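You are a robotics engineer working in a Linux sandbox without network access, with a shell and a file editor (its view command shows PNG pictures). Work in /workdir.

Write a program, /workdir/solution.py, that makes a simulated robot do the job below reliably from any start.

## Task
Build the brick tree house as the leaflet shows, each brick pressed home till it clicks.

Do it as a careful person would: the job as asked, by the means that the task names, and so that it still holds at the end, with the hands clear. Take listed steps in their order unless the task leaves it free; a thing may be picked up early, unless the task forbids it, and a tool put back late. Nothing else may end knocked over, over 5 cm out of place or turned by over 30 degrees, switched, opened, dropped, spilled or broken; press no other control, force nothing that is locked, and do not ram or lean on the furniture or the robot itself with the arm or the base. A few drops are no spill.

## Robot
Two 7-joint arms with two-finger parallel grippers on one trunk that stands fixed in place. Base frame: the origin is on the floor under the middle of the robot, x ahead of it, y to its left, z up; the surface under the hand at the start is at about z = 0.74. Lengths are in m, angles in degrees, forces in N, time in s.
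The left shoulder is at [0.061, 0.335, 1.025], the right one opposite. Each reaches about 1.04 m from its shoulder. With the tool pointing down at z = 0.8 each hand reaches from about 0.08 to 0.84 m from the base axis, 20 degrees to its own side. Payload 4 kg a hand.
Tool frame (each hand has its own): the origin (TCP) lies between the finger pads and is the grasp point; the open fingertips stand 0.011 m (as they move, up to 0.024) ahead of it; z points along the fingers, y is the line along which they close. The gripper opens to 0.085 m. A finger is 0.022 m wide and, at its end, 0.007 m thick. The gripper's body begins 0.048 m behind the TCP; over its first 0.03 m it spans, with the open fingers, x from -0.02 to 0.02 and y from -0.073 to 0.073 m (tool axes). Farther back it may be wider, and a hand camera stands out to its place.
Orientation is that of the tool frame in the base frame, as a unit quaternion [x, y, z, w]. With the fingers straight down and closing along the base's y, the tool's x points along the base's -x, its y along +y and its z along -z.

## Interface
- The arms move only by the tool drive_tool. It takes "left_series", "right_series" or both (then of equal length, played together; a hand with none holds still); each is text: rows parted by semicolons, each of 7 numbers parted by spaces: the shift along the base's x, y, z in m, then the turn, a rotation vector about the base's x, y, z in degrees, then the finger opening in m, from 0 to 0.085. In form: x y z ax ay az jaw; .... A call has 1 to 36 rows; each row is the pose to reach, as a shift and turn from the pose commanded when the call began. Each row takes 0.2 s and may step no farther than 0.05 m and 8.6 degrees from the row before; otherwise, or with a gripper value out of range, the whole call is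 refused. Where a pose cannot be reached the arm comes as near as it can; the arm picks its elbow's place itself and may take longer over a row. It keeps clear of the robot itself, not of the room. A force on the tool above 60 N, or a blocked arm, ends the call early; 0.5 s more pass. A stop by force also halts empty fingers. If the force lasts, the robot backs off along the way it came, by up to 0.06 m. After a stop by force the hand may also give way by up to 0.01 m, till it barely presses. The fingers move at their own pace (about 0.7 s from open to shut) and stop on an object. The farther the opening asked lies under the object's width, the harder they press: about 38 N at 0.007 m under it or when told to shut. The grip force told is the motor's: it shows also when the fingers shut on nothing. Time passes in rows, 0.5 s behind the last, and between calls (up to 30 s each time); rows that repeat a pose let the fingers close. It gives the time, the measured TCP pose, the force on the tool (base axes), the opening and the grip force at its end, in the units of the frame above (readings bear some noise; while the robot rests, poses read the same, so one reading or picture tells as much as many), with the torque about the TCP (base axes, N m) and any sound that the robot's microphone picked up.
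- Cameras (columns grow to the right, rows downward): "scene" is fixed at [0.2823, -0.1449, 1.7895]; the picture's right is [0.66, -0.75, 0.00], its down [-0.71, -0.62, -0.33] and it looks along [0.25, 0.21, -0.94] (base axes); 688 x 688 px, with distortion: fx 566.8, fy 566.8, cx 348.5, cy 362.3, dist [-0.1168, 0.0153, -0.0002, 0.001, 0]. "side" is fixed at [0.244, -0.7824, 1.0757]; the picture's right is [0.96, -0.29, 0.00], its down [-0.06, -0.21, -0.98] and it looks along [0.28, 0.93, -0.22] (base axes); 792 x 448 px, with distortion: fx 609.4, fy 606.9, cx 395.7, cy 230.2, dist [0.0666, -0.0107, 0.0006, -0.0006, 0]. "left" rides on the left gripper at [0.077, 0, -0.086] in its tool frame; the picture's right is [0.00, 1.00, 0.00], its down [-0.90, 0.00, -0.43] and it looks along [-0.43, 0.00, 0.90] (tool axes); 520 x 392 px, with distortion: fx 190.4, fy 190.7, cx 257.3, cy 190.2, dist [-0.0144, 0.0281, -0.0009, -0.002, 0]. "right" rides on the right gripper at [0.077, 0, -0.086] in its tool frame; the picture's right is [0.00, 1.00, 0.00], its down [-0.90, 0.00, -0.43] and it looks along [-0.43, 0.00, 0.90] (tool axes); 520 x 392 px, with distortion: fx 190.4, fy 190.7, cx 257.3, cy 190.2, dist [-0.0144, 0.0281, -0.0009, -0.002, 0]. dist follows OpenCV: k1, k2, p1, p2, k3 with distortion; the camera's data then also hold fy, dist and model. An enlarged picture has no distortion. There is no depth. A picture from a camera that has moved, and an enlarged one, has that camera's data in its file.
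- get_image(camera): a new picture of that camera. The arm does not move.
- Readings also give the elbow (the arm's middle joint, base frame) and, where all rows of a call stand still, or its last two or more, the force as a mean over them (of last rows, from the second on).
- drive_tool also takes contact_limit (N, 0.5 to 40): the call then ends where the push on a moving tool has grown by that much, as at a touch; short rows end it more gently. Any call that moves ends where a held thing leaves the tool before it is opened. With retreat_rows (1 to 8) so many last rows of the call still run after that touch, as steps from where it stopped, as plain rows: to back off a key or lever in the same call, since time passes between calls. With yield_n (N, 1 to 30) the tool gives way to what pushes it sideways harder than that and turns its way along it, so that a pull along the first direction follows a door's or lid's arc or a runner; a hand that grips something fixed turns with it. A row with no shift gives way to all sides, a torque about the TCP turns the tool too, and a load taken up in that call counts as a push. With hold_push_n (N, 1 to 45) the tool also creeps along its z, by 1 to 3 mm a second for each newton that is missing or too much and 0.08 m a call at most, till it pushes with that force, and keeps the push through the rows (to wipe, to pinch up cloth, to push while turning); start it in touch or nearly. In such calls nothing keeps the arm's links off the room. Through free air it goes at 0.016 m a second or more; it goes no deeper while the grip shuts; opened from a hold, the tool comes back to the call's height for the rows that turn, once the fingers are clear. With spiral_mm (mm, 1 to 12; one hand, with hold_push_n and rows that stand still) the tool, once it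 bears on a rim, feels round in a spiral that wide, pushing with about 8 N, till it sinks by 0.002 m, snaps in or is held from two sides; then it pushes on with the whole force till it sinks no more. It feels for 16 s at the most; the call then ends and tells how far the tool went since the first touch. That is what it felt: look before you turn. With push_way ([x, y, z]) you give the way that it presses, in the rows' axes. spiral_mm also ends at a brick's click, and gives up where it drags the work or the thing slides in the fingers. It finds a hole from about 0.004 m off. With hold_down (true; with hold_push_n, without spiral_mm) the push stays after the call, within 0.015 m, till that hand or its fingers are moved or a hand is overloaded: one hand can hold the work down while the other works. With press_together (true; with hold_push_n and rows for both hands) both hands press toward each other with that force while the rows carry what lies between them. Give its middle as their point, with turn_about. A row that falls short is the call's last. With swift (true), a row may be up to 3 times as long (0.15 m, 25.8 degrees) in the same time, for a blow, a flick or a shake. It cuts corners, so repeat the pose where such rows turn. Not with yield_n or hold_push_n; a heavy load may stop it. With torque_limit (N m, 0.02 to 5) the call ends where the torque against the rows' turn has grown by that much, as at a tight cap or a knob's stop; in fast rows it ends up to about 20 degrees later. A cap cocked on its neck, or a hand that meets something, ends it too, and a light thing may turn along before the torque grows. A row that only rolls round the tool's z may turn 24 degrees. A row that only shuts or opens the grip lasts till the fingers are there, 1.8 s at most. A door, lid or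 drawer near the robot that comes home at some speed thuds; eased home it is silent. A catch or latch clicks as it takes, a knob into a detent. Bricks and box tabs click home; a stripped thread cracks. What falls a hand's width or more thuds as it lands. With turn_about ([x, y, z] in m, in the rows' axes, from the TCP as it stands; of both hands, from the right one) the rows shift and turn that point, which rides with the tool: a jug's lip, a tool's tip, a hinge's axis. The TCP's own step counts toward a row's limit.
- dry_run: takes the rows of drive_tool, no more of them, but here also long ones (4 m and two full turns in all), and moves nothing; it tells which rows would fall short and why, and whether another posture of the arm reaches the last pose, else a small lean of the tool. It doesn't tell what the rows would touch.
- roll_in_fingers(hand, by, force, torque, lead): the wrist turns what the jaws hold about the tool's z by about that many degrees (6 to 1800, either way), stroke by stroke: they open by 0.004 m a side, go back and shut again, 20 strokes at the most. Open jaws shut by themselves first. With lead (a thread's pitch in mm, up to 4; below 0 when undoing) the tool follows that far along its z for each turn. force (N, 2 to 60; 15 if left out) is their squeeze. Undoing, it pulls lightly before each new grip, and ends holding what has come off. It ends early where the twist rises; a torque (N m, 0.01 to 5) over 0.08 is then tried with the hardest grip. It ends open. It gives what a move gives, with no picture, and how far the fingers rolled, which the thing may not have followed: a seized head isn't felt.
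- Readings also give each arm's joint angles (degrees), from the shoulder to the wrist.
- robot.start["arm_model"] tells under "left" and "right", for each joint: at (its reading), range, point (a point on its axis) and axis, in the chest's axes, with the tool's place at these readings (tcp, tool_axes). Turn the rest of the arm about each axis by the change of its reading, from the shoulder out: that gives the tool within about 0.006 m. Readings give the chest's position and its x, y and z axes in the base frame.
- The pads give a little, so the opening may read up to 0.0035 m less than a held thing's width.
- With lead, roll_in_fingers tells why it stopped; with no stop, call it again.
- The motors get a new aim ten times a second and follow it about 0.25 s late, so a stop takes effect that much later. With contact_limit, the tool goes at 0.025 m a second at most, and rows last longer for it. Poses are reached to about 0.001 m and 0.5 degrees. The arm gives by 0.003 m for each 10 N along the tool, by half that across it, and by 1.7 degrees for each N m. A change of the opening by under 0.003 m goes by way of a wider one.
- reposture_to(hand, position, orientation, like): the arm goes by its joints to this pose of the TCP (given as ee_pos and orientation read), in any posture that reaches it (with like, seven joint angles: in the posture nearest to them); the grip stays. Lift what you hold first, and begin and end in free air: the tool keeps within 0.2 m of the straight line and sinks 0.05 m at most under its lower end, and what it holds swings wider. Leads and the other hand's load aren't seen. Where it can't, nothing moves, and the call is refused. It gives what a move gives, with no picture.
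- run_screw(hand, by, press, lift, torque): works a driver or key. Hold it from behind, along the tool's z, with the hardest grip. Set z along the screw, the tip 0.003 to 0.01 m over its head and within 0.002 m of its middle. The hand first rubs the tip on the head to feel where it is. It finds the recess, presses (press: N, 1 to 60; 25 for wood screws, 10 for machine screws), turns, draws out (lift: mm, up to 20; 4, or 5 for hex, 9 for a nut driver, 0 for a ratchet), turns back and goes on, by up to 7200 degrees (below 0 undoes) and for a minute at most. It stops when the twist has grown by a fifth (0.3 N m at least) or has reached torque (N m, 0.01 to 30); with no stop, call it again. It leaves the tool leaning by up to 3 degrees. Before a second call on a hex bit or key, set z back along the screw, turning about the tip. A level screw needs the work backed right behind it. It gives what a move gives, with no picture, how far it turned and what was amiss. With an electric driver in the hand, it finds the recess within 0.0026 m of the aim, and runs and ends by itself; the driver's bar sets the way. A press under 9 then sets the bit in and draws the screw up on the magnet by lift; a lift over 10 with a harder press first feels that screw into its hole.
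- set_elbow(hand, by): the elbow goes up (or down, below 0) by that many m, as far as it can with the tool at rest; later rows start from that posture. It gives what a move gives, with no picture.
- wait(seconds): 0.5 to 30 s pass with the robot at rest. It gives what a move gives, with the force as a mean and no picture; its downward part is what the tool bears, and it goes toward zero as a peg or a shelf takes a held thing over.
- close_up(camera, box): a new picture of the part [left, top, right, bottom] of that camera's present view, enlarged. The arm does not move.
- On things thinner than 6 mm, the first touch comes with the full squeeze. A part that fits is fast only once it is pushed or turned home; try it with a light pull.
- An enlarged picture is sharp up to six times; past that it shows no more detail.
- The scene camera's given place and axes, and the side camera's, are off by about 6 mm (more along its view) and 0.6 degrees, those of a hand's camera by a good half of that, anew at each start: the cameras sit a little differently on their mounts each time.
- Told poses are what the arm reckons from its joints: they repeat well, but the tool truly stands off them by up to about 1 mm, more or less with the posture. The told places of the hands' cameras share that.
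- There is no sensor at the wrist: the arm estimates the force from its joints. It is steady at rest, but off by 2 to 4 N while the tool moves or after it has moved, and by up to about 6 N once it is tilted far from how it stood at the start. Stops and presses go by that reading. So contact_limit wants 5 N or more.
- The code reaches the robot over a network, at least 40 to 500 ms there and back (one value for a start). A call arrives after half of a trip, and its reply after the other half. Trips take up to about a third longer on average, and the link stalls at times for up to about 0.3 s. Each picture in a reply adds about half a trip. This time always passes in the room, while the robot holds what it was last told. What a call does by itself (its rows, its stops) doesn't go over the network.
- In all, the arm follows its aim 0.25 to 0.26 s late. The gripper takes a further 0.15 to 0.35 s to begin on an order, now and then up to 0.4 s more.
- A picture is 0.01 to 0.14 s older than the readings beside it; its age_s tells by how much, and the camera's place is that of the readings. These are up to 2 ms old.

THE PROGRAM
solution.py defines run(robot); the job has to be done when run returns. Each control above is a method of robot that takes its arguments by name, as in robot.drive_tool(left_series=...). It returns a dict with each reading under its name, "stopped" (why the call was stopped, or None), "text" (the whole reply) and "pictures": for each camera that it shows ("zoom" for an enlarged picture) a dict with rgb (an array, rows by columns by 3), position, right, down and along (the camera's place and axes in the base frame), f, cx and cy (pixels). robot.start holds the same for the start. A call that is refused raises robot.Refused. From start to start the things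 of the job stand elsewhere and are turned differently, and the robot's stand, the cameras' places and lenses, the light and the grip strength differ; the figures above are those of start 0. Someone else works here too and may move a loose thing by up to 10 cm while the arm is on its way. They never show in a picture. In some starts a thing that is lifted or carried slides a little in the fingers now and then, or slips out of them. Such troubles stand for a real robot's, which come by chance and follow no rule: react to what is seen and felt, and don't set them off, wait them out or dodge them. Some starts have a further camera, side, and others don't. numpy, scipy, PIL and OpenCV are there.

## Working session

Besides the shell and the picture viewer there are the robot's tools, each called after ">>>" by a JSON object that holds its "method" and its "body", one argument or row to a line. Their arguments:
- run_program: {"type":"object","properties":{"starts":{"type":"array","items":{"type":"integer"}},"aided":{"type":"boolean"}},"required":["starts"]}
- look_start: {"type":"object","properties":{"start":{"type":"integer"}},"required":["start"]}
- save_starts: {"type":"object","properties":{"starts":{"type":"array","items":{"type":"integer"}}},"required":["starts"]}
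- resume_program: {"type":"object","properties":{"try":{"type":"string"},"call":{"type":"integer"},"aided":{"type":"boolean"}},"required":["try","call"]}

Start 0 reads:
clock: 0.0
left_ee_pos: [0.5267, 0.1338, 1.0072]
left_orientation: [-0.001, 1.0, 0.0, 0.0]
left_force: [0.0, 0.0, 0.0]
left_wrist_torque: [0.0, 0.0, 0.0]
left_grip_width: 0.0853
left_gripper_force: 0.0
left_joint angles: [6.0, 31.7, -28.9, 74.8, 15.1, 77.2, 145.4]
left_elbow: [0.2778, 0.3131, 1.385]
right_ee_pos: [0.4753, -0.264, 1.0686]
right_orientation: [-0.001, 1.0, 0.0, 0.001]
right_force: [0.0, 0.0, 0.0]
right_wrist_torque: [0.0, 0.0, 0.0]
right_grip_width: 0.0853
right_gripper_force: 0.1
right_joint angles: [-35.4, 32.5, -75.9, 83.0, 31.4, 88.4, 141.1]
right_elbow: [0.234, -0.4662, 1.383]
chest position: [0.0001, -0.0, 1.0247]
chest axes: [[1.0, 0.0004, 0.0], [-0.0004, 1.0, 0.0], [0.0, 0.0, 1.0]]
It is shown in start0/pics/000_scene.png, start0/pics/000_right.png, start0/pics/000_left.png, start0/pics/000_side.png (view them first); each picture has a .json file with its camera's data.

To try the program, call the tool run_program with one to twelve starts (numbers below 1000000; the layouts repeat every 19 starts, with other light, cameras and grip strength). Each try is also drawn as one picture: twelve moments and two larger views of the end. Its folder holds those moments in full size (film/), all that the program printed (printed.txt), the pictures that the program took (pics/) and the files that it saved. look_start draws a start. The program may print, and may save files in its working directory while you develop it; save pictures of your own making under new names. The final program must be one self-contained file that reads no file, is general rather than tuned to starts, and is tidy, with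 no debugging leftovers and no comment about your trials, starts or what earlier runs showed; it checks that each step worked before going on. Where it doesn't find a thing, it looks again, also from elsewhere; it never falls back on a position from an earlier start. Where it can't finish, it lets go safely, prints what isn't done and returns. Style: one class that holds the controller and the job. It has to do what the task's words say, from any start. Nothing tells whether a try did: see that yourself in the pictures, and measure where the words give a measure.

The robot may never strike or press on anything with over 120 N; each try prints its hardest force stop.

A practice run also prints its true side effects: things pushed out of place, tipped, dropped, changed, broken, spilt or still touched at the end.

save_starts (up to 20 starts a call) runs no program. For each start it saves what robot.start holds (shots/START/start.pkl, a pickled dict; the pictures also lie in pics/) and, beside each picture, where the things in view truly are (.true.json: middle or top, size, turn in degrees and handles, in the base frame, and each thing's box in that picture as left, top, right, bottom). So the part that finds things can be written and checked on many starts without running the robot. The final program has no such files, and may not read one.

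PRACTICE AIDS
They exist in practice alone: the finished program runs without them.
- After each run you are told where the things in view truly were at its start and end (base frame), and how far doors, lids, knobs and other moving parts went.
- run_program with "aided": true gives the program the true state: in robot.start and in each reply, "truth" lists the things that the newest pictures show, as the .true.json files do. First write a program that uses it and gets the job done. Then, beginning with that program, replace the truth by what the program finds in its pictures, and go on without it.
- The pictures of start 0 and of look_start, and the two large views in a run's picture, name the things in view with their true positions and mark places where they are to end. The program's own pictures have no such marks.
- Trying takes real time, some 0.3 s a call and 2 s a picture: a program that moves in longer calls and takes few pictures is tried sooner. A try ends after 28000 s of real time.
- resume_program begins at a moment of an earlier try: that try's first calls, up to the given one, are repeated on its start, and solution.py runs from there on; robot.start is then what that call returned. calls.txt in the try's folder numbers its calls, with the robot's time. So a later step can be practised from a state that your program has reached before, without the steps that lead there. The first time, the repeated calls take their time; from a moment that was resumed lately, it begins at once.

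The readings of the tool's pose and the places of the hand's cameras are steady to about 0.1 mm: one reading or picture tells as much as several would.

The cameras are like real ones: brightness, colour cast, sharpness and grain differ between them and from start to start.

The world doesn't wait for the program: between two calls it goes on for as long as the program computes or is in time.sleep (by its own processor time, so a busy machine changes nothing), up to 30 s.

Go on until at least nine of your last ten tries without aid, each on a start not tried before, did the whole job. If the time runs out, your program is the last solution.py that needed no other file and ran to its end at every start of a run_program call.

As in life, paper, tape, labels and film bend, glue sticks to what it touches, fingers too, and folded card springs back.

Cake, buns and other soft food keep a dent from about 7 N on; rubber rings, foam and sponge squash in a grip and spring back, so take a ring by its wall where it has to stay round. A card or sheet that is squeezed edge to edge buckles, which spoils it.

```bash
cd /workdir; ls -laR . | head -50; nproc; free -g; python3 -c "import cv2, numpy, scipy; print(cv2.__version__, numpy.__version__, scipy.__version__)"; for f in start0/pics/*.json; do echo $f; cat $f; echo; done
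```

```text
.:
total 16
drwxr-xr-x  4 agent agent 4096 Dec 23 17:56 .
drwxr-xr-x 22 root  root  4096 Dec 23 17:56 ..
drwxr-xr-x  2 agent agent 4096 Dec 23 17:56 pics
drwxr-xr-x  3 agent agent 4096 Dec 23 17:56 start0

./pics:
total 8
drwxr-xr-x 2 agent agent 4096 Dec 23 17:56 .
drwxr-xr-x 4 agent agent 4096 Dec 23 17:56 ..

./start0:
total 12
drwxr-xr-x 3 agent agent 4096 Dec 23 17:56 .
drwxr-xr-x 4 agent agent 4096 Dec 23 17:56 ..
drwxr-xr-x 2 agent agent 4096 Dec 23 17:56 pics

./start0/pics:
total 1644
drwxr-xr-x 2 agent agent   4096 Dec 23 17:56 .
drwxr-xr-x 3 agent agent   4096 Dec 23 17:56 ..
-rw-r--r-- 1 agent agent    276 Jan  1  1970 000_left.json
-rw-r--r-- 1 agent agent 307042 Jan  1  1970 000_left.png
-rw-r--r-- 1 agent agent    277 Jan  1  1970 000_right.json
-rw-r--r-- 1 agent agent 246816 Jan  1  1970 000_right.png
-rw-r--r-- 1 agent agent    277 Jan  1  1970 000_scene.json
-rw-r--r-- 1 agent agent 667479 Jan  1  1970 000_scene.png
-rw-r--r-- 1 agent agent    277 Jan  1  1970 000_side.json
-rw-r--r-- 1 agent agent 433286 Jan  1  1970 000_side.png
2
               total        used        free      shared  buff/cache   available
Mem:               3           0           3           0           0           3
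Swap:              0           0           0
4.12.0 2.3.5 1.16.1
start0/pics/000_left.json
{"position": [0.4495, 0.1327, 1.0941], "right": [-0.0014, 1.0, -0.0012], "down": [0.9023, 0.0018, 0.4311], "along": [0.4311, -0.0005, -0.9023], "f": 190.4, "cx": 257.3, "cy": 190.2, "fy": 190.7, "dist": [-0.0144, 0.0281, -0.0009, -0.002, 0], "model": "radial", "age_s": 0.049}
start0/pics/000_right.json
{"position": [0.3986, -0.2638, 1.1558], "right": [-0.0012, 1.0, -0.0011], "down": [0.9018, 0.0016, 0.4322], "along": [0.4322, -0.0004, -0.9018], "f": 190.4, "cx": 257.3, "cy": 190.2, "fy": 190.7, "dist": [-0.0144, 0.0281, -0.0009, -0.002, 0], "model": "radial", "age_s": 0.044}
start0/pics/000_scene.json
{"position": [0.2823, -0.1449, 1.7895], "right": [0.6558, -0.7549, 0.0], "down": [-0.7133, -0.6196, -0.3275], "along": [0.2472, 0.2148, -0.9449], "f": 566.8, "cx": 348.5, "cy": 362.3, "fy": 566.8, "dist": [-0.1168, 0.0153, -0.0002, 0.001, 0], "model": "radial", "age_s": 0.055}
start0/pics/000_side.json
{"position": [0.244, -0.7824, 1.0757], "right": [0.9577, -0.2879, 0.0], "down": [-0.0635, -0.2112, -0.9754], "along": [0.2808, 0.9341, -0.2205], "f": 609.4, "cx": 395.7, "cy": 230.2, "fy": 606.9, "dist": [0.0666, -0.0107, 0.0006, -0.0006, 0], "model": "radial", "age_s": 0.079}
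```

View /workdir/start0/pics/000_scene.png

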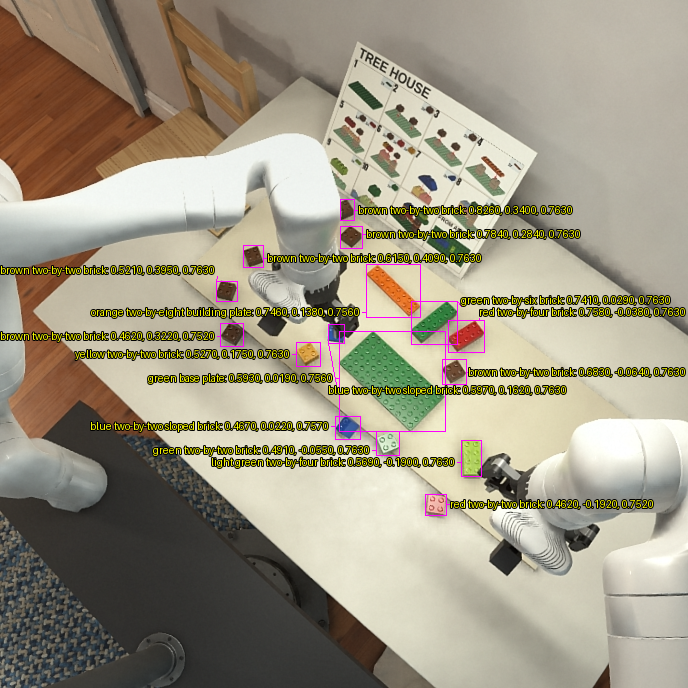

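View /workdir/start0/pics/000_right.png

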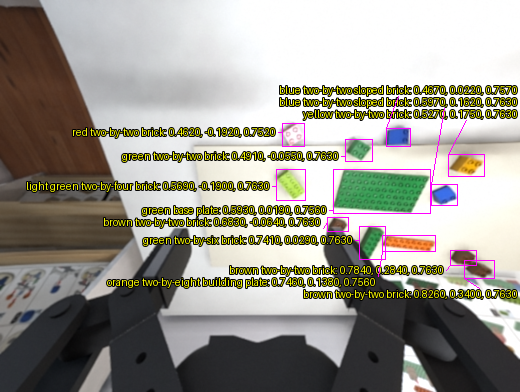

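View /workdir/start0/pics/000_left.png

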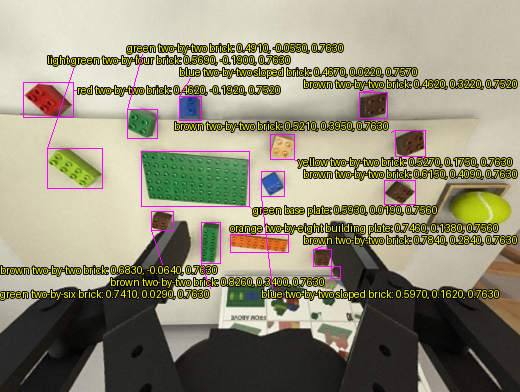

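View /workdir/start0/pics/000_side.png

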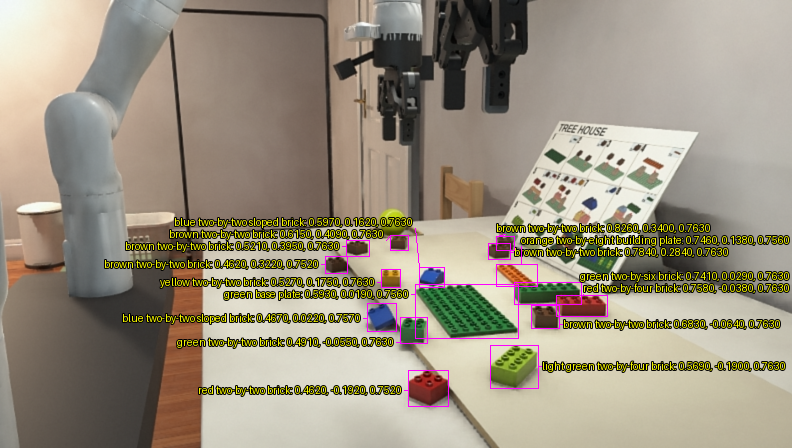

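>>> {"method": "save_starts", "body": {
  "starts": [0,1,2,3,4,5,6,7,8,9,10,11,12,13,14,15,16,17,18]
}}

```text
shots/0: start.pkl, pics/000_scene.true.json, pics/000_right.true.json, pics/000_left.true.json, pics/000_side.true.json
shots/1: start.pkl, pics/000_scene.true.json, pics/000_right.true.json, pics/000_left.true.json, pics/000_side.true.json
shots/2: start.pkl, pics/000_scene.true.json, pics/000_right.true.json, pics/000_left.true.json, pics/000_side.true.json
shots/3: start.pkl, pics/000_scene.true.json, pics/000_right.true.json, pics/000_left.true.json, pics/000_side.true.json
shots/4: start.pkl, pics/000_scene.true.json, pics/000_right.true.json, pics/000_left.true.json, pics/000_side.true.json
shots/5: start.pkl, pics/000_scene.true.json, pics/000_right.true.json, pics/000_left.true.json, pics/000_side.true.json
shots/6: start.pkl, pics/000_scene.true.json, pics/000_right.true.json, pics/000_left.true.json, pics/000_side.true.json
shots/7: start.pkl, pics/000_scene.true.json, pics/000_right.true.json, pics/000_left.true.json, pics/000_side.true.json
shots/8: start.pkl, pics/000_scene.true.json, pics/000_right.true.json, pics/000_left.true.json, pics/000_side.true.json
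shots/9: start.pkl, pics/000_scene.true.json, pics/000_right.true.json, pics/000_left.true.json, pics/000_side.true.json
shots/10: start.pkl, pics/000_scene.true.json, pics/000_right.true.json, pics/000_left.true.json, pics/000_side.true.json
shots/11: start.pkl, pics/000_scene.true.json, pics/000_right.true.json, pics/000_left.true.json, pics/000_side.true.json
shots/12: start.pkl, pics/000_scene.true.json, pics/000_right.true.json, pics/000_left.true.json, pics/000_side.true.json
shots/13: start.pkl, pics/000_scene.true.json, pics/000_right.true.json, pics/000_left.true.json, pics/000_side.true.json
shots/14: start.pkl, pics/000_scene.true.json, pics/000_right.true.json, pics/000_left.true.json, pics/000_side.true.json
shots/15: start.pkl, pics/000_scene.true.json, pics/000_right.true.json, pics/000_left.true.json, pics/000_side.true.json
shots/16: start.pkl, pics/000_scene.true.json, pics/000_right.true.json, pics/000_left.true.json, pics/000_side.true.json
shots/17: start.pkl, pics/000_scene.true.json, pics/000_right.true.json, pics/000_left.true.json, pics/000_side.true.json
shots/18: start.pkl, pics/000_scene.true.json, pics/000_right.true.json, pics/000_left.true.json, pics/000_side.true.json
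```

```bash
cd /workdir; ls shots/0 shots/0/pics; cat shots/0/pics/000_scene.true.json; echo; python3 -c "
import pickle
d=pickle.load(open('shots/0/start.pkl','rb'))
for k,v in d.items():
    if k=='pictures':
        for c,p in v.items(): print(c,{a:(b.shape if hasattr(b,'shape') and a=='rgb' else b) for a,b in p.items()})
    else: print(k,':',v)
"
```

```text
shots/0:
pics
start.pkl

shots/0/pics:
000_left.json
000_left.png
000_left.true.json
000_right.json
000_right.png
000_right.true.json
000_scene.json
000_scene.png
000_scene.true.json
000_side.json
000_side.png
000_side.true.json
{"time_s": 0.0, "things": [{"name": "green base plate", "centre": [0.593, 0.019, 0.756], "size": [0.192, 0.096, 0.011], "yaw": -95.0, "tilt": 0, "foot_top_z": [0.751, 0.762], "box": [339, 331, 445, 431]}, {"name": "brown two-by-two brick", "centre": [0.615, 0.409, 0.763], "size": [0.032, 0.032, 0.023], "yaw": -118.0, "tilt": 0, "foot_top_z": [0.751, 0.774], "box": [243, 245, 263, 267]}, {"name": "brown two-by-two brick", "centre": [0.521, 0.395, 0.763], "size": [0.032, 0.032, 0.023], "yaw": 26.0, "tilt": 0, "foot_top_z": [0.751, 0.774], "box": [216, 281, 237, 301]}, {"name": "brown two-by-two brick", "centre": [0.683, -0.064, 0.763], "size": [0.032, 0.032, 0.023], "yaw": -110.0, "tilt": 0, "foot_top_z": [0.751, 0.774], "box": [442, 359, 466, 384]}, {"name": "brown two-by-two brick", "centre": [0.784, 0.284, 0.763], "size": [0.032, 0.032, 0.023], "yaw": 0.0, "tilt": 0, "foot_top_z": [0.751, 0.774], "box": [340, 226, 362, 248]}, {"name": "orange two-by-eight building plate", "centre": [0.746, 0.138, 0.756], "size": [0.128, 0.032, 0.011], "yaw": 82.0, "tilt": 0, "foot_top_z": [0.751, 0.762], "box": [366, 264, 420, 317]}, {"name": "red two-by-four brick", "centre": [0.758, -0.038, 0.763],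 "size": [0.064, 0.032, 0.023], "yaw": -17.0, "tilt": 0, "foot_top_z": [0.751, 0.774], "box": [448, 320, 484, 352]}, {"name": "brown two-by-two brick", "centre": [0.826, 0.34, 0.763], "size": [0.032, 0.032, 0.023], "yaw": -21.0, "tilt": 0, "foot_top_z": [0.751, 0.774], "box": [340, 199, 354, 220]}, {"name": "yellow two-by-two brick", "centre": [0.527, 0.175, 0.763], "size": [0.032, 0.032, 0.023], "yaw": -106.0, "tilt": 0, "foot_top_z": [0.751, 0.774], "box": [296, 342, 320, 366]}, {"name": "red two-by-two brick", "centre": [0.462, -0.192, 0.752], "size": [0.032, 0.032, 0.023], "yaw": -148.0, "tilt": 0, "foot_top_z": [0.74, 0.763], "box": [425, 494, 446, 515]}, {"name": "brown two-by-two brick", "centre": [0.462, 0.322, 0.752], "size": [0.032, 0.032, 0.023], "yaw": 13.0, "tilt": 0, "foot_top_z": [0.74, 0.763], "box": [220, 323, 243, 346]}, {"name": "blue two-by-two sloped brick", "centre": [0.597, 0.162, 0.763], "size": [0.032, 0.032, 0.023], "yaw": -147.0, "tilt": 0, "foot_top_z": [0.751, 0.774], "box": [328, 324, 344, 343]}, {"name": "blue two-by-two sloped brick", "centre": [0.467, 0.022, 0.757], "size": [0.032, 0.032, 0.023], "yaw": -90.0, "tilt": 21, "foot_top_z": [0.74, 0.773], "box": [335, 416, 360, 439]}, {"name": "green two-by-six brick", "centre": [0.741, 0.029, 0.763], "size": [0.096, 0.032, 0.023], "yaw": -10.0, "tilt": 0, "foot_top_z": [0.751, 0.774], "box": [411, 301, 457, 344]}, {"name": "light green two-by-four brick", "centre": [0.569, -0.19, 0.763], "size": [0.064, 0.032, 0.023], "yaw": -140.0, "tilt": 0, "foot_top_z": [0.751, 0.774], "box": [461, 440, 481, 476]}, {"name": "green two-by-two brick", "centre": [0.491, -0.055, 0.763], "size": [0.032, 0.032, 0.023], "yaw": 63.0, "tilt": 0, "foot_top_z": [0.751, 0.774], "box": [376, 431, 399, 455]}]}
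stopped : None
text : clock: 0.0
left_ee_pos: [0.5267, 0.1338, 1.0072]
left_orientation: [-0.001, 1.0, 0.0, 0.0]
left_force: [0.0, 0.0, 0.0]
left_wrist_torque: [0.0, 0.0, 0.0]
left_grip_width: 0.0853
left_gripper_force: 0.0
left_joint angles: [6.0, 31.7, -28.9, 74.8, 15.1, 77.2, 145.4]
left_elbow: [0.2778, 0.3131, 1.385]
right_ee_pos: [0.4753, -0.264, 1.0686]
right_orientation: [-0.001, 1.0, 0.0, 0.001]
right_force: [0.0, 0.0, 0.0]
right_wrist_torque: [0.0, 0.0, 0.0]
right_grip_width: 0.0853
right_gripper_force: 0.1
right_joint angles: [-35.4, 32.5, -75.9, 83.0, 31.4, 88.4, 141.1]
right_elbow: [0.234, -0.4662, 1.383]
chest position: [0.0001, -0.0, 1.0247]
chest axes: [[1.0, 0.0004, 0.0], [-0.0004, 1.0, 0.0], [0.0, 0.0, 1.0]]
clock : 0.0
left_ee_pos : [0.5267, 0.1338, 1.0072]
left_orientation : [-0.001, 1.0, 0.0, 0.0]
left_force : [0.0, 0.0, 0.0]
left_wrist_torque : [0.0, 0.0, 0.0]
left_grip_width : 0.0853
left_gripper_force : 0.0
left_joint angles : [6.0, 31.7, -28.9, 74.8, 15.1, 77.2, 145.4]
left_elbow : [0.2778, 0.3131, 1.385]
right_ee_pos : [0.4753, -0.264, 1.0686]
right_orientation : [-0.001, 1.0, 0.0, 0.001]
right_force : [0.0, 0.0, 0.0]
right_wrist_torque : [0.0, 0.0, 0.0]
right_grip_width : 0.0853
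right_gripper_force : 0.1
right_joint angles : [-35.4, 32.5, -75.9, 83.0, 31.4, 88.4, 141.1]
right_elbow : [0.234, -0.4662, 1.383]
chest position : [0.0001, -0.0, 1.0247]
chest axes : [[1.0, 0.0004, 0.0], [-0.0004, 1.0, 0.0], [0.0, 0.0, 1.0]]
scene {'position': array([ 0.2823, -0.1449,  1.7895]), 'right': array([ 0.6558, -0.7549,  0.    ]), 'down': array([-0.7133, -0.6196, -0.3275]), 'along': array([ 0.2472,  0.2148, -0.9449]), 'f': 566.8, 'cx': 348.5, 'cy': 362.3, 'fy': 566.8, 'dist': array([-0.1168,  0.0153, -0.0002,  0.001 ,  0.    ]), 'model': 'radial', 'age_s': 0.055, 'rgb': (688, 688, 3)}
right {'position': array([ 0.3986, -0.2638,  1.1558]), 'right': array([-0.0012,  1.    , -0.0011]), 'down': array([0.9018, 0.0016, 0.4322]), 'along': array([ 4.322e-01, -4.000e-04, -9.018e-01]), 'f': 190.4, 'cx': 257.3, 'cy': 190.2, 'fy': 190.7, 'dist': array([-0.0144,  0.0281, -0.0009, -0.002 ,  0.    ]), 'model': 'radial', 'age_s': 0.044, 'rgb': (392, 520, 3)}
left {'position': array([0.4495, 0.1327, 1.0941]), 'right': array([-0.0014,  1.    , -0.0012]), 'down': array([0.9023, 0.0018, 0.4311]), 'along': array([ 4.311e-01, -5.000e-04, -9.023e-01]), 'f': 190.4, 'cx': 257.3, 'cy': 190.2, 'fy': 190.7, 'dist': array([-0.0144,  0.0281, -0.0009, -0.002 ,  0.    ]), 'model': 'radial', 'age_s': 0.049, 'rgb': (392, 520, 3)}
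side {'position': array([ 0.244 , -0.7824,  1.0757]), 'right': array([ 0.9577, -0.2879,  0.    ]), 'down': array([-0.0635, -0.2112, -0.9754]), 'along': array([ 0.2808,  0.9341, -0.2205]), 'f': 609.4, 'cx': 395.7, 'cy': 230.2, 'fy': 606.9, 'dist': array([ 0.0666, -0.0107,  0.0006, -0.0006,  0.    ]), 'model': 'radial', 'age_s': 0.079, 'rgb': (448, 792, 3)}
arm_model : {'left': {'at': [6.03, 31.67, -28.87, 74.81, 15.07, 77.24, 145.37], 'range': [[-175.0, 175.0], [-126.0, 126.0], [-175.0, 175.0], [2.0, 145.0], [-175.0, 175.0], [-117.0, 117.0], [-175.0, 175.0]], 'point': [[0.06, 0.33, -0.1284], [0.0606, 0.3353, 0.0], [0.1711, 0.3301, 0.1791], [0.2777, 0.3132, 0.3597], [0.4419, 0.1925, 0.3153], [0.5269, 0.1338, 0.292], [0.5268, 0.1336, 0.1245]], 'axis': [[0.0, 0.0, -1.0], [0.1051, 0.9945, 0.0], [0.5221, -0.0552, 0.8511], [0.5008, 0.8276, -0.2535], [0.8031, -0.5535, -0.2207], [0.5675, 0.8234, 0.0], [0.0001, 0.0, -1.0]], 'slides': [False, False, False, False, False, False, False], 'tcp': [0.5268, 0.1336, -0.0175], 'tool_axes': [[-1.0, -0.0008, -0.0001], [-0.0008, 1.0, 0.0], [0.0001, 0.0, -1.0]]}, 'right': {'at': [-35.42, 32.48, -75.94, 82.96, 31.44, 88.42, 141.08], 'range': [[-175.0, 175.0], [-126.0, 126.0], [-175.0, 175.0], [2.0, 145.0], [-175.0, 175.0], [-117.0, 117.0], [-175.0, 175.0]], 'point': [[0.06, -0.33, -0.1284], [0.0569, -0.3344, 0.0], [0.1452, -0.4051, 0.1775], [0.234, -0.4663, 0.3583], [0.3926, -0.331, 0.3561], [0.4749, -0.2643, 0.3534], [0.475, -0.2641, 0.1859]], 'axis': [[0.0, 0.0, 1.0], [0.5796, 0.8149, 0.0], [-0.4376, 0.3113, -0.8436], [-0.526, 0.6723, 0.5209], [-0.7774, -0.6284, 0.0262], [-0.6287, 0.7777, -0.0007], [-0.0016, -0.0003, 1.0]], 'slides': [False, False, False, False, False, False, False], 'tcp': [0.4753, -0.264, 0.0439], 'tool_axes': [[-1.0, -0.0005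, -0.0016], [-0.0005, 1.0, 0.0003], [0.0016, 0.0003, -1.0]]}}
```

View /workdir/shots/0/pics/000_scene.png

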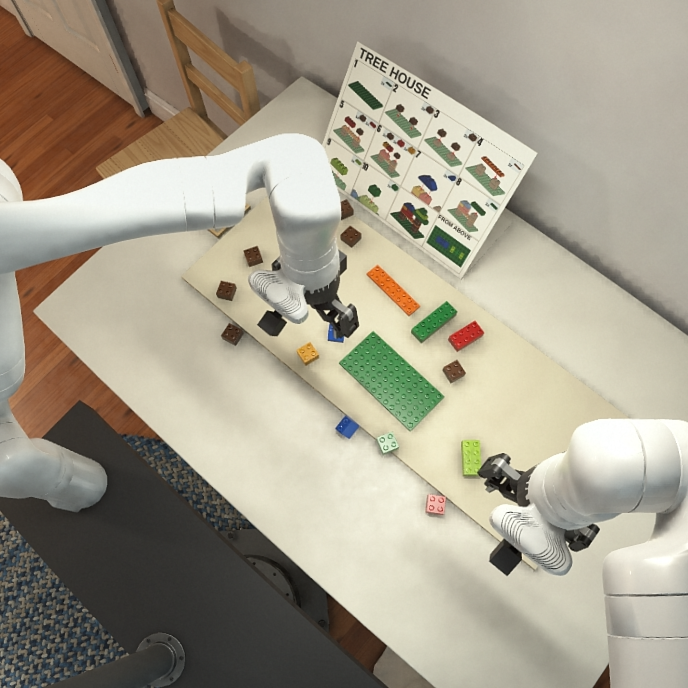

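```bash
cd /workdir; mkdir -p w; cat > w/mont.py <<'E'
import cv2, numpy as np, sys
def mont(files, cols, out, scale=1.0, labels=None):
    ims=[cv2.imread(f) if isinstance(f,str) else f for f in files]
    ims=[cv2.resize(i,None,fx=scale,fy=scale,interpolation=cv2.INTER_AREA if scale<1 else cv2.INTER_CUBIC) for i in ims]
    h=max(i.shape[0] for i in ims); w=max(i.shape[1] for i in ims)
    rows=(len(ims)+cols-1)//cols
    M=np.zeros((rows*h,cols*w,3),np.uint8)
    for k,i in enumerate(ims):
        r,c=divmod(k,cols); M[r*h:r*h+i.shape[0],c*w:c*w+i.shape[1]]=i
        if labels: cv2.putText(M,str(labels[k]),(c*w+5,r*h+20),cv2.FONT_HERSHEY_SIMPLEX,0.6,(0,0,255),2)
    cv2.imwrite(out,M)
E
python3 -c "
import sys; sys.path.insert(0,'w')
from mont import *
mont([f'shots/{i}/pics/000_scene.png' for i in range(1,10)],3,'w/m1.png',0.8,list(range(1,10)))
mont([f'shots/{i}/pics/000_scene.png' for i in range(10,19)],3,'w/m2.png',0.8,list(range(10,19)))
import json,glob
for i in range(19):
    T={}
    for f in glob.glob(f'shots/{i}/pics/*.true.json'):
        for t in json.load(open(f))['things']:
            T[(t['name'],tuple(t['centre']))]=t
    print('START',i,len(T))
    if i<4:
      for k,t in sorted(T.items()): print('  ',t['name'],t['centre'],t['size'],t['yaw'],t['tilt'],t['foot_top_z'])
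"

```

```text
START 0 16
   blue two-by-two sloped brick [0.467, 0.022, 0.757] [0.032, 0.032, 0.023] -90.0 21 [0.74, 0.773]
   blue two-by-two sloped brick [0.597, 0.162, 0.763] [0.032, 0.032, 0.023] -147.0 0 [0.751, 0.774]
   brown two-by-two brick [0.462, 0.322, 0.752] [0.032, 0.032, 0.023] 13.0 0 [0.74, 0.763]
   brown two-by-two brick [0.521, 0.395, 0.763] [0.032, 0.032, 0.023] 26.0 0 [0.751, 0.774]
   brown two-by-two brick [0.615, 0.409, 0.763] [0.032, 0.032, 0.023] -118.0 0 [0.751, 0.774]
   brown two-by-two brick [0.683, -0.064, 0.763] [0.032, 0.032, 0.023] -110.0 0 [0.751, 0.774]
   brown two-by-two brick [0.784, 0.284, 0.763] [0.032, 0.032, 0.023] 0.0 0 [0.751, 0.774]
   brown two-by-two brick [0.826, 0.34, 0.763] [0.032, 0.032, 0.023] -21.0 0 [0.751, 0.774]
   green base plate [0.593, 0.019, 0.756] [0.192, 0.096, 0.011] -95.0 0 [0.751, 0.762]
   green two-by-six brick [0.741, 0.029, 0.763] [0.096, 0.032, 0.023] -10.0 0 [0.751, 0.774]
   green two-by-two brick [0.491, -0.055, 0.763] [0.032, 0.032, 0.023] 63.0 0 [0.751, 0.774]
   light green two-by-four brick [0.569, -0.19, 0.763] [0.064, 0.032, 0.023] -140.0 0 [0.751, 0.774]
   orange two-by-eight building plate [0.746, 0.138, 0.756] [0.128, 0.032, 0.011] 82.0 0 [0.751, 0.762]
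   red two-by-four brick [0.758, -0.038, 0.763] [0.064, 0.032, 0.023] -17.0 0 [0.751, 0.774]
   red two-by-two brick [0.462, -0.192, 0.752] [0.032, 0.032, 0.023] -148.0 0 [0.74, 0.763]
   yellow two-by-two brick [0.527, 0.175, 0.763] [0.032, 0.032, 0.023] -106.0 0 [0.751, 0.774]
START 1 16
   blue two-by-two sloped brick [0.493, 0.369, 0.763] [0.032, 0.032, 0.023] -120.0 0 [0.751, 0.774]
   blue two-by-two sloped brick [0.684, -0.16, 0.763] [0.032, 0.032, 0.023] 161.0 0 [0.751, 0.774]
   brown two-by-two brick [0.461, 0.115, 0.752] [0.032, 0.032, 0.023] 5.0 0 [0.74, 0.763]
   brown two-by-two brick [0.566, 0.54, 0.763] [0.032, 0.032, 0.023] -101.0 0 [0.751, 0.774]
   brown two-by-two brick [0.704, -0.243, 0.763] [0.032, 0.032, 0.023] -16.0 0 [0.751, 0.774]
   brown two-by-two brick [0.733, 0.566, 0.763] [0.032, 0.032, 0.023] -52.0 0 [0.751, 0.774]
   brown two-by-two brick [0.748, 0.258, 0.763] [0.032, 0.032, 0.023] -56.0 0 [0.751, 0.774]
   brown two-by-two brick [0.829, 0.206, 0.763] [0.032, 0.032, 0.023] 75.0 0 [0.751, 0.774]
   green base plate [0.54, 0.252, 0.756] [0.192, 0.096, 0.011] 4.0 0 [0.751, 0.762]
   green two-by-six brick [0.734, 0.088, 0.763] [0.096, 0.032, 0.023] -34.0 0 [0.751, 0.774]
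   green two-by-two brick [0.617, 0.027, 0.763] [0.032, 0.032, 0.023] -28.0 0 [0.751, 0.774]
   light green two-by-four brick [0.542, 0.098, 0.763] [0.064, 0.032, 0.023] 126.0 0 [0.751, 0.774]
   orange two-by-eight building plate [0.617, -0.264, 0.756] [0.128, 0.032, 0.011] -97.0 0 [0.751, 0.762]
   red two-by-four brick [0.477, -0.036, 0.761] [0.064, 0.032, 0.023] -50.0 17 [0.74, 0.781]
   red two-by-two brick [0.765, -0.064, 0.763] [0.032, 0.032, 0.023] 96.0 0 [0.751, 0.774]
   yellow two-by-two brick [0.713, 0.353, 0.763] [0.032, 0.032, 0.023] -13.0 0 [0.751, 0.774]
START 2 16
   blue two-by-two sloped brick [0.743, 0.511, 0.763] [0.032, 0.032, 0.023] -102.0 0 [0.751, 0.774]
   blue two-by-two sloped brick [0.792, 0.184, 0.763] [0.032, 0.032, 0.023] 139.0 0 [0.751, 0.774]
   brown two-by-two brick [0.469, 0.231, 0.757] [0.032, 0.032, 0.023] -7.0 26 [0.74, 0.775]
   brown two-by-two brick [0.534, 0.355, 0.763] [0.032, 0.032, 0.023] -81.0 0 [0.751, 0.774]
   brown two-by-two brick [0.566, 0.58, 0.763] [0.032, 0.032, 0.023] -100.0 0 [0.751, 0.774]
   brown two-by-two brick [0.647, 0.567, 0.763] [0.032, 0.032, 0.023] 156.0 0 [0.751, 0.774]
   brown two-by-two brick [0.705, 0.366, 0.763] [0.032, 0.032, 0.023] -33.0 0 [0.751, 0.774]
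   brown two-by-two brick [0.753, -0.092, 0.763] [0.032, 0.032, 0.023] -100.0 0 [0.751, 0.774]
   green base plate [0.493, 0.126, 0.756] [0.192, 0.096, 0.011] 6.0 0 [0.751, 0.762]
   green two-by-six brick [0.565, 0.246, 0.763] [0.096, 0.032, 0.023] 166.0 0 [0.751, 0.774]
   green two-by-two brick [0.699, 0.259, 0.763] [0.032, 0.032, 0.023] 97.0 0 [0.751, 0.774]
   light green two-by-four brick [0.83, 0.074, 0.763] [0.064, 0.032, 0.023] 112.0 0 [0.751, 0.774]
   orange two-by-eight building plate [0.708, -0.253, 0.756] [0.128, 0.032, 0.011] 116.0 0 [0.751, 0.762]
   red two-by-four brick [0.621, -0.211, 0.763] [0.064, 0.032, 0.023] 106.0 0 [0.751, 0.774]
   red two-by-two brick [0.465, 0.027, 0.757] [0.032, 0.032, 0.023] -171.0 21 [0.74, 0.773]
   yellow two-by-two brick [0.465, 0.383, 0.752] [0.032, 0.032, 0.023] 105.0 0 [0.74, 0.763]
START 3 16
   blue two-by-two sloped brick [0.637, -0.079, 0.763] [0.032, 0.032, 0.023] 25.0 0 [0.751, 0.774]
   blue two-by-two sloped brick [0.768, 0.472, 0.763] [0.032, 0.032, 0.023] 2.0 0 [0.751, 0.774]
   brown two-by-two brick [0.46, 0.556, 0.756] [0.032, 0.032, 0.023] -55.0 90 [0.74, 0.772]
   brown two-by-two brick [0.467, 0.471, 0.758] [0.032, 0.032, 0.023] -118.0 18 [0.74, 0.775]
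   brown two-by-two brick [0.559, 0.397, 0.763] [0.032, 0.032, 0.023] 133.0 0 [0.751, 0.774]
   brown two-by-two brick [0.661, -0.153, 0.763] [0.032, 0.032, 0.023] 44.0 0 [0.751, 0.774]
   brown two-by-two brick [0.734, 0.401, 0.763] [0.032, 0.032, 0.023] -48.0 0 [0.751, 0.774]
   brown two-by-two brick [0.812, 0.368, 0.763] [0.032, 0.032, 0.023] -32.0 0 [0.751, 0.774]
   green base plate [0.656, 0.232, 0.756] [0.192, 0.096, 0.011] -76.0 0 [0.751, 0.762]
   green two-by-six brick [0.49, 0.167, 0.763] [0.096, 0.032, 0.023] -19.0 0 [0.751, 0.774]
   green two-by-two brick [0.569, -0.167, 0.763] [0.032, 0.032, 0.023] -135.0 0 [0.751, 0.774]
   light green two-by-four brick [0.521, -0.05, 0.763] [0.064, 0.032, 0.023] 90.0 0 [0.751, 0.774]
   orange two-by-eight building plate [0.743, 0.052, 0.756] [0.128, 0.032, 0.011] -130.0 0 [0.751, 0.762]
   red two-by-four brick [0.792, 0.19, 0.763] [0.064, 0.032, 0.023] -134.0 0 [0.751, 0.774]
   red two-by-two brick [0.466, -0.057, 0.757] [0.032, 0.032, 0.023] 92.0 21 [0.74, 0.773]
   yellow two-by-two brick [0.635, 0.52, 0.763] [0.032, 0.032, 0.023] -60.0 0 [0.751, 0.774]
START 4 16
START 5 16
START 6 16
START 7 16
START 8 16
START 9 16
START 10 16
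START 11 16
START 12 16
START 13 16
START 14 16
START 15 16
START 16 16
START 17 16
START 18 16
```

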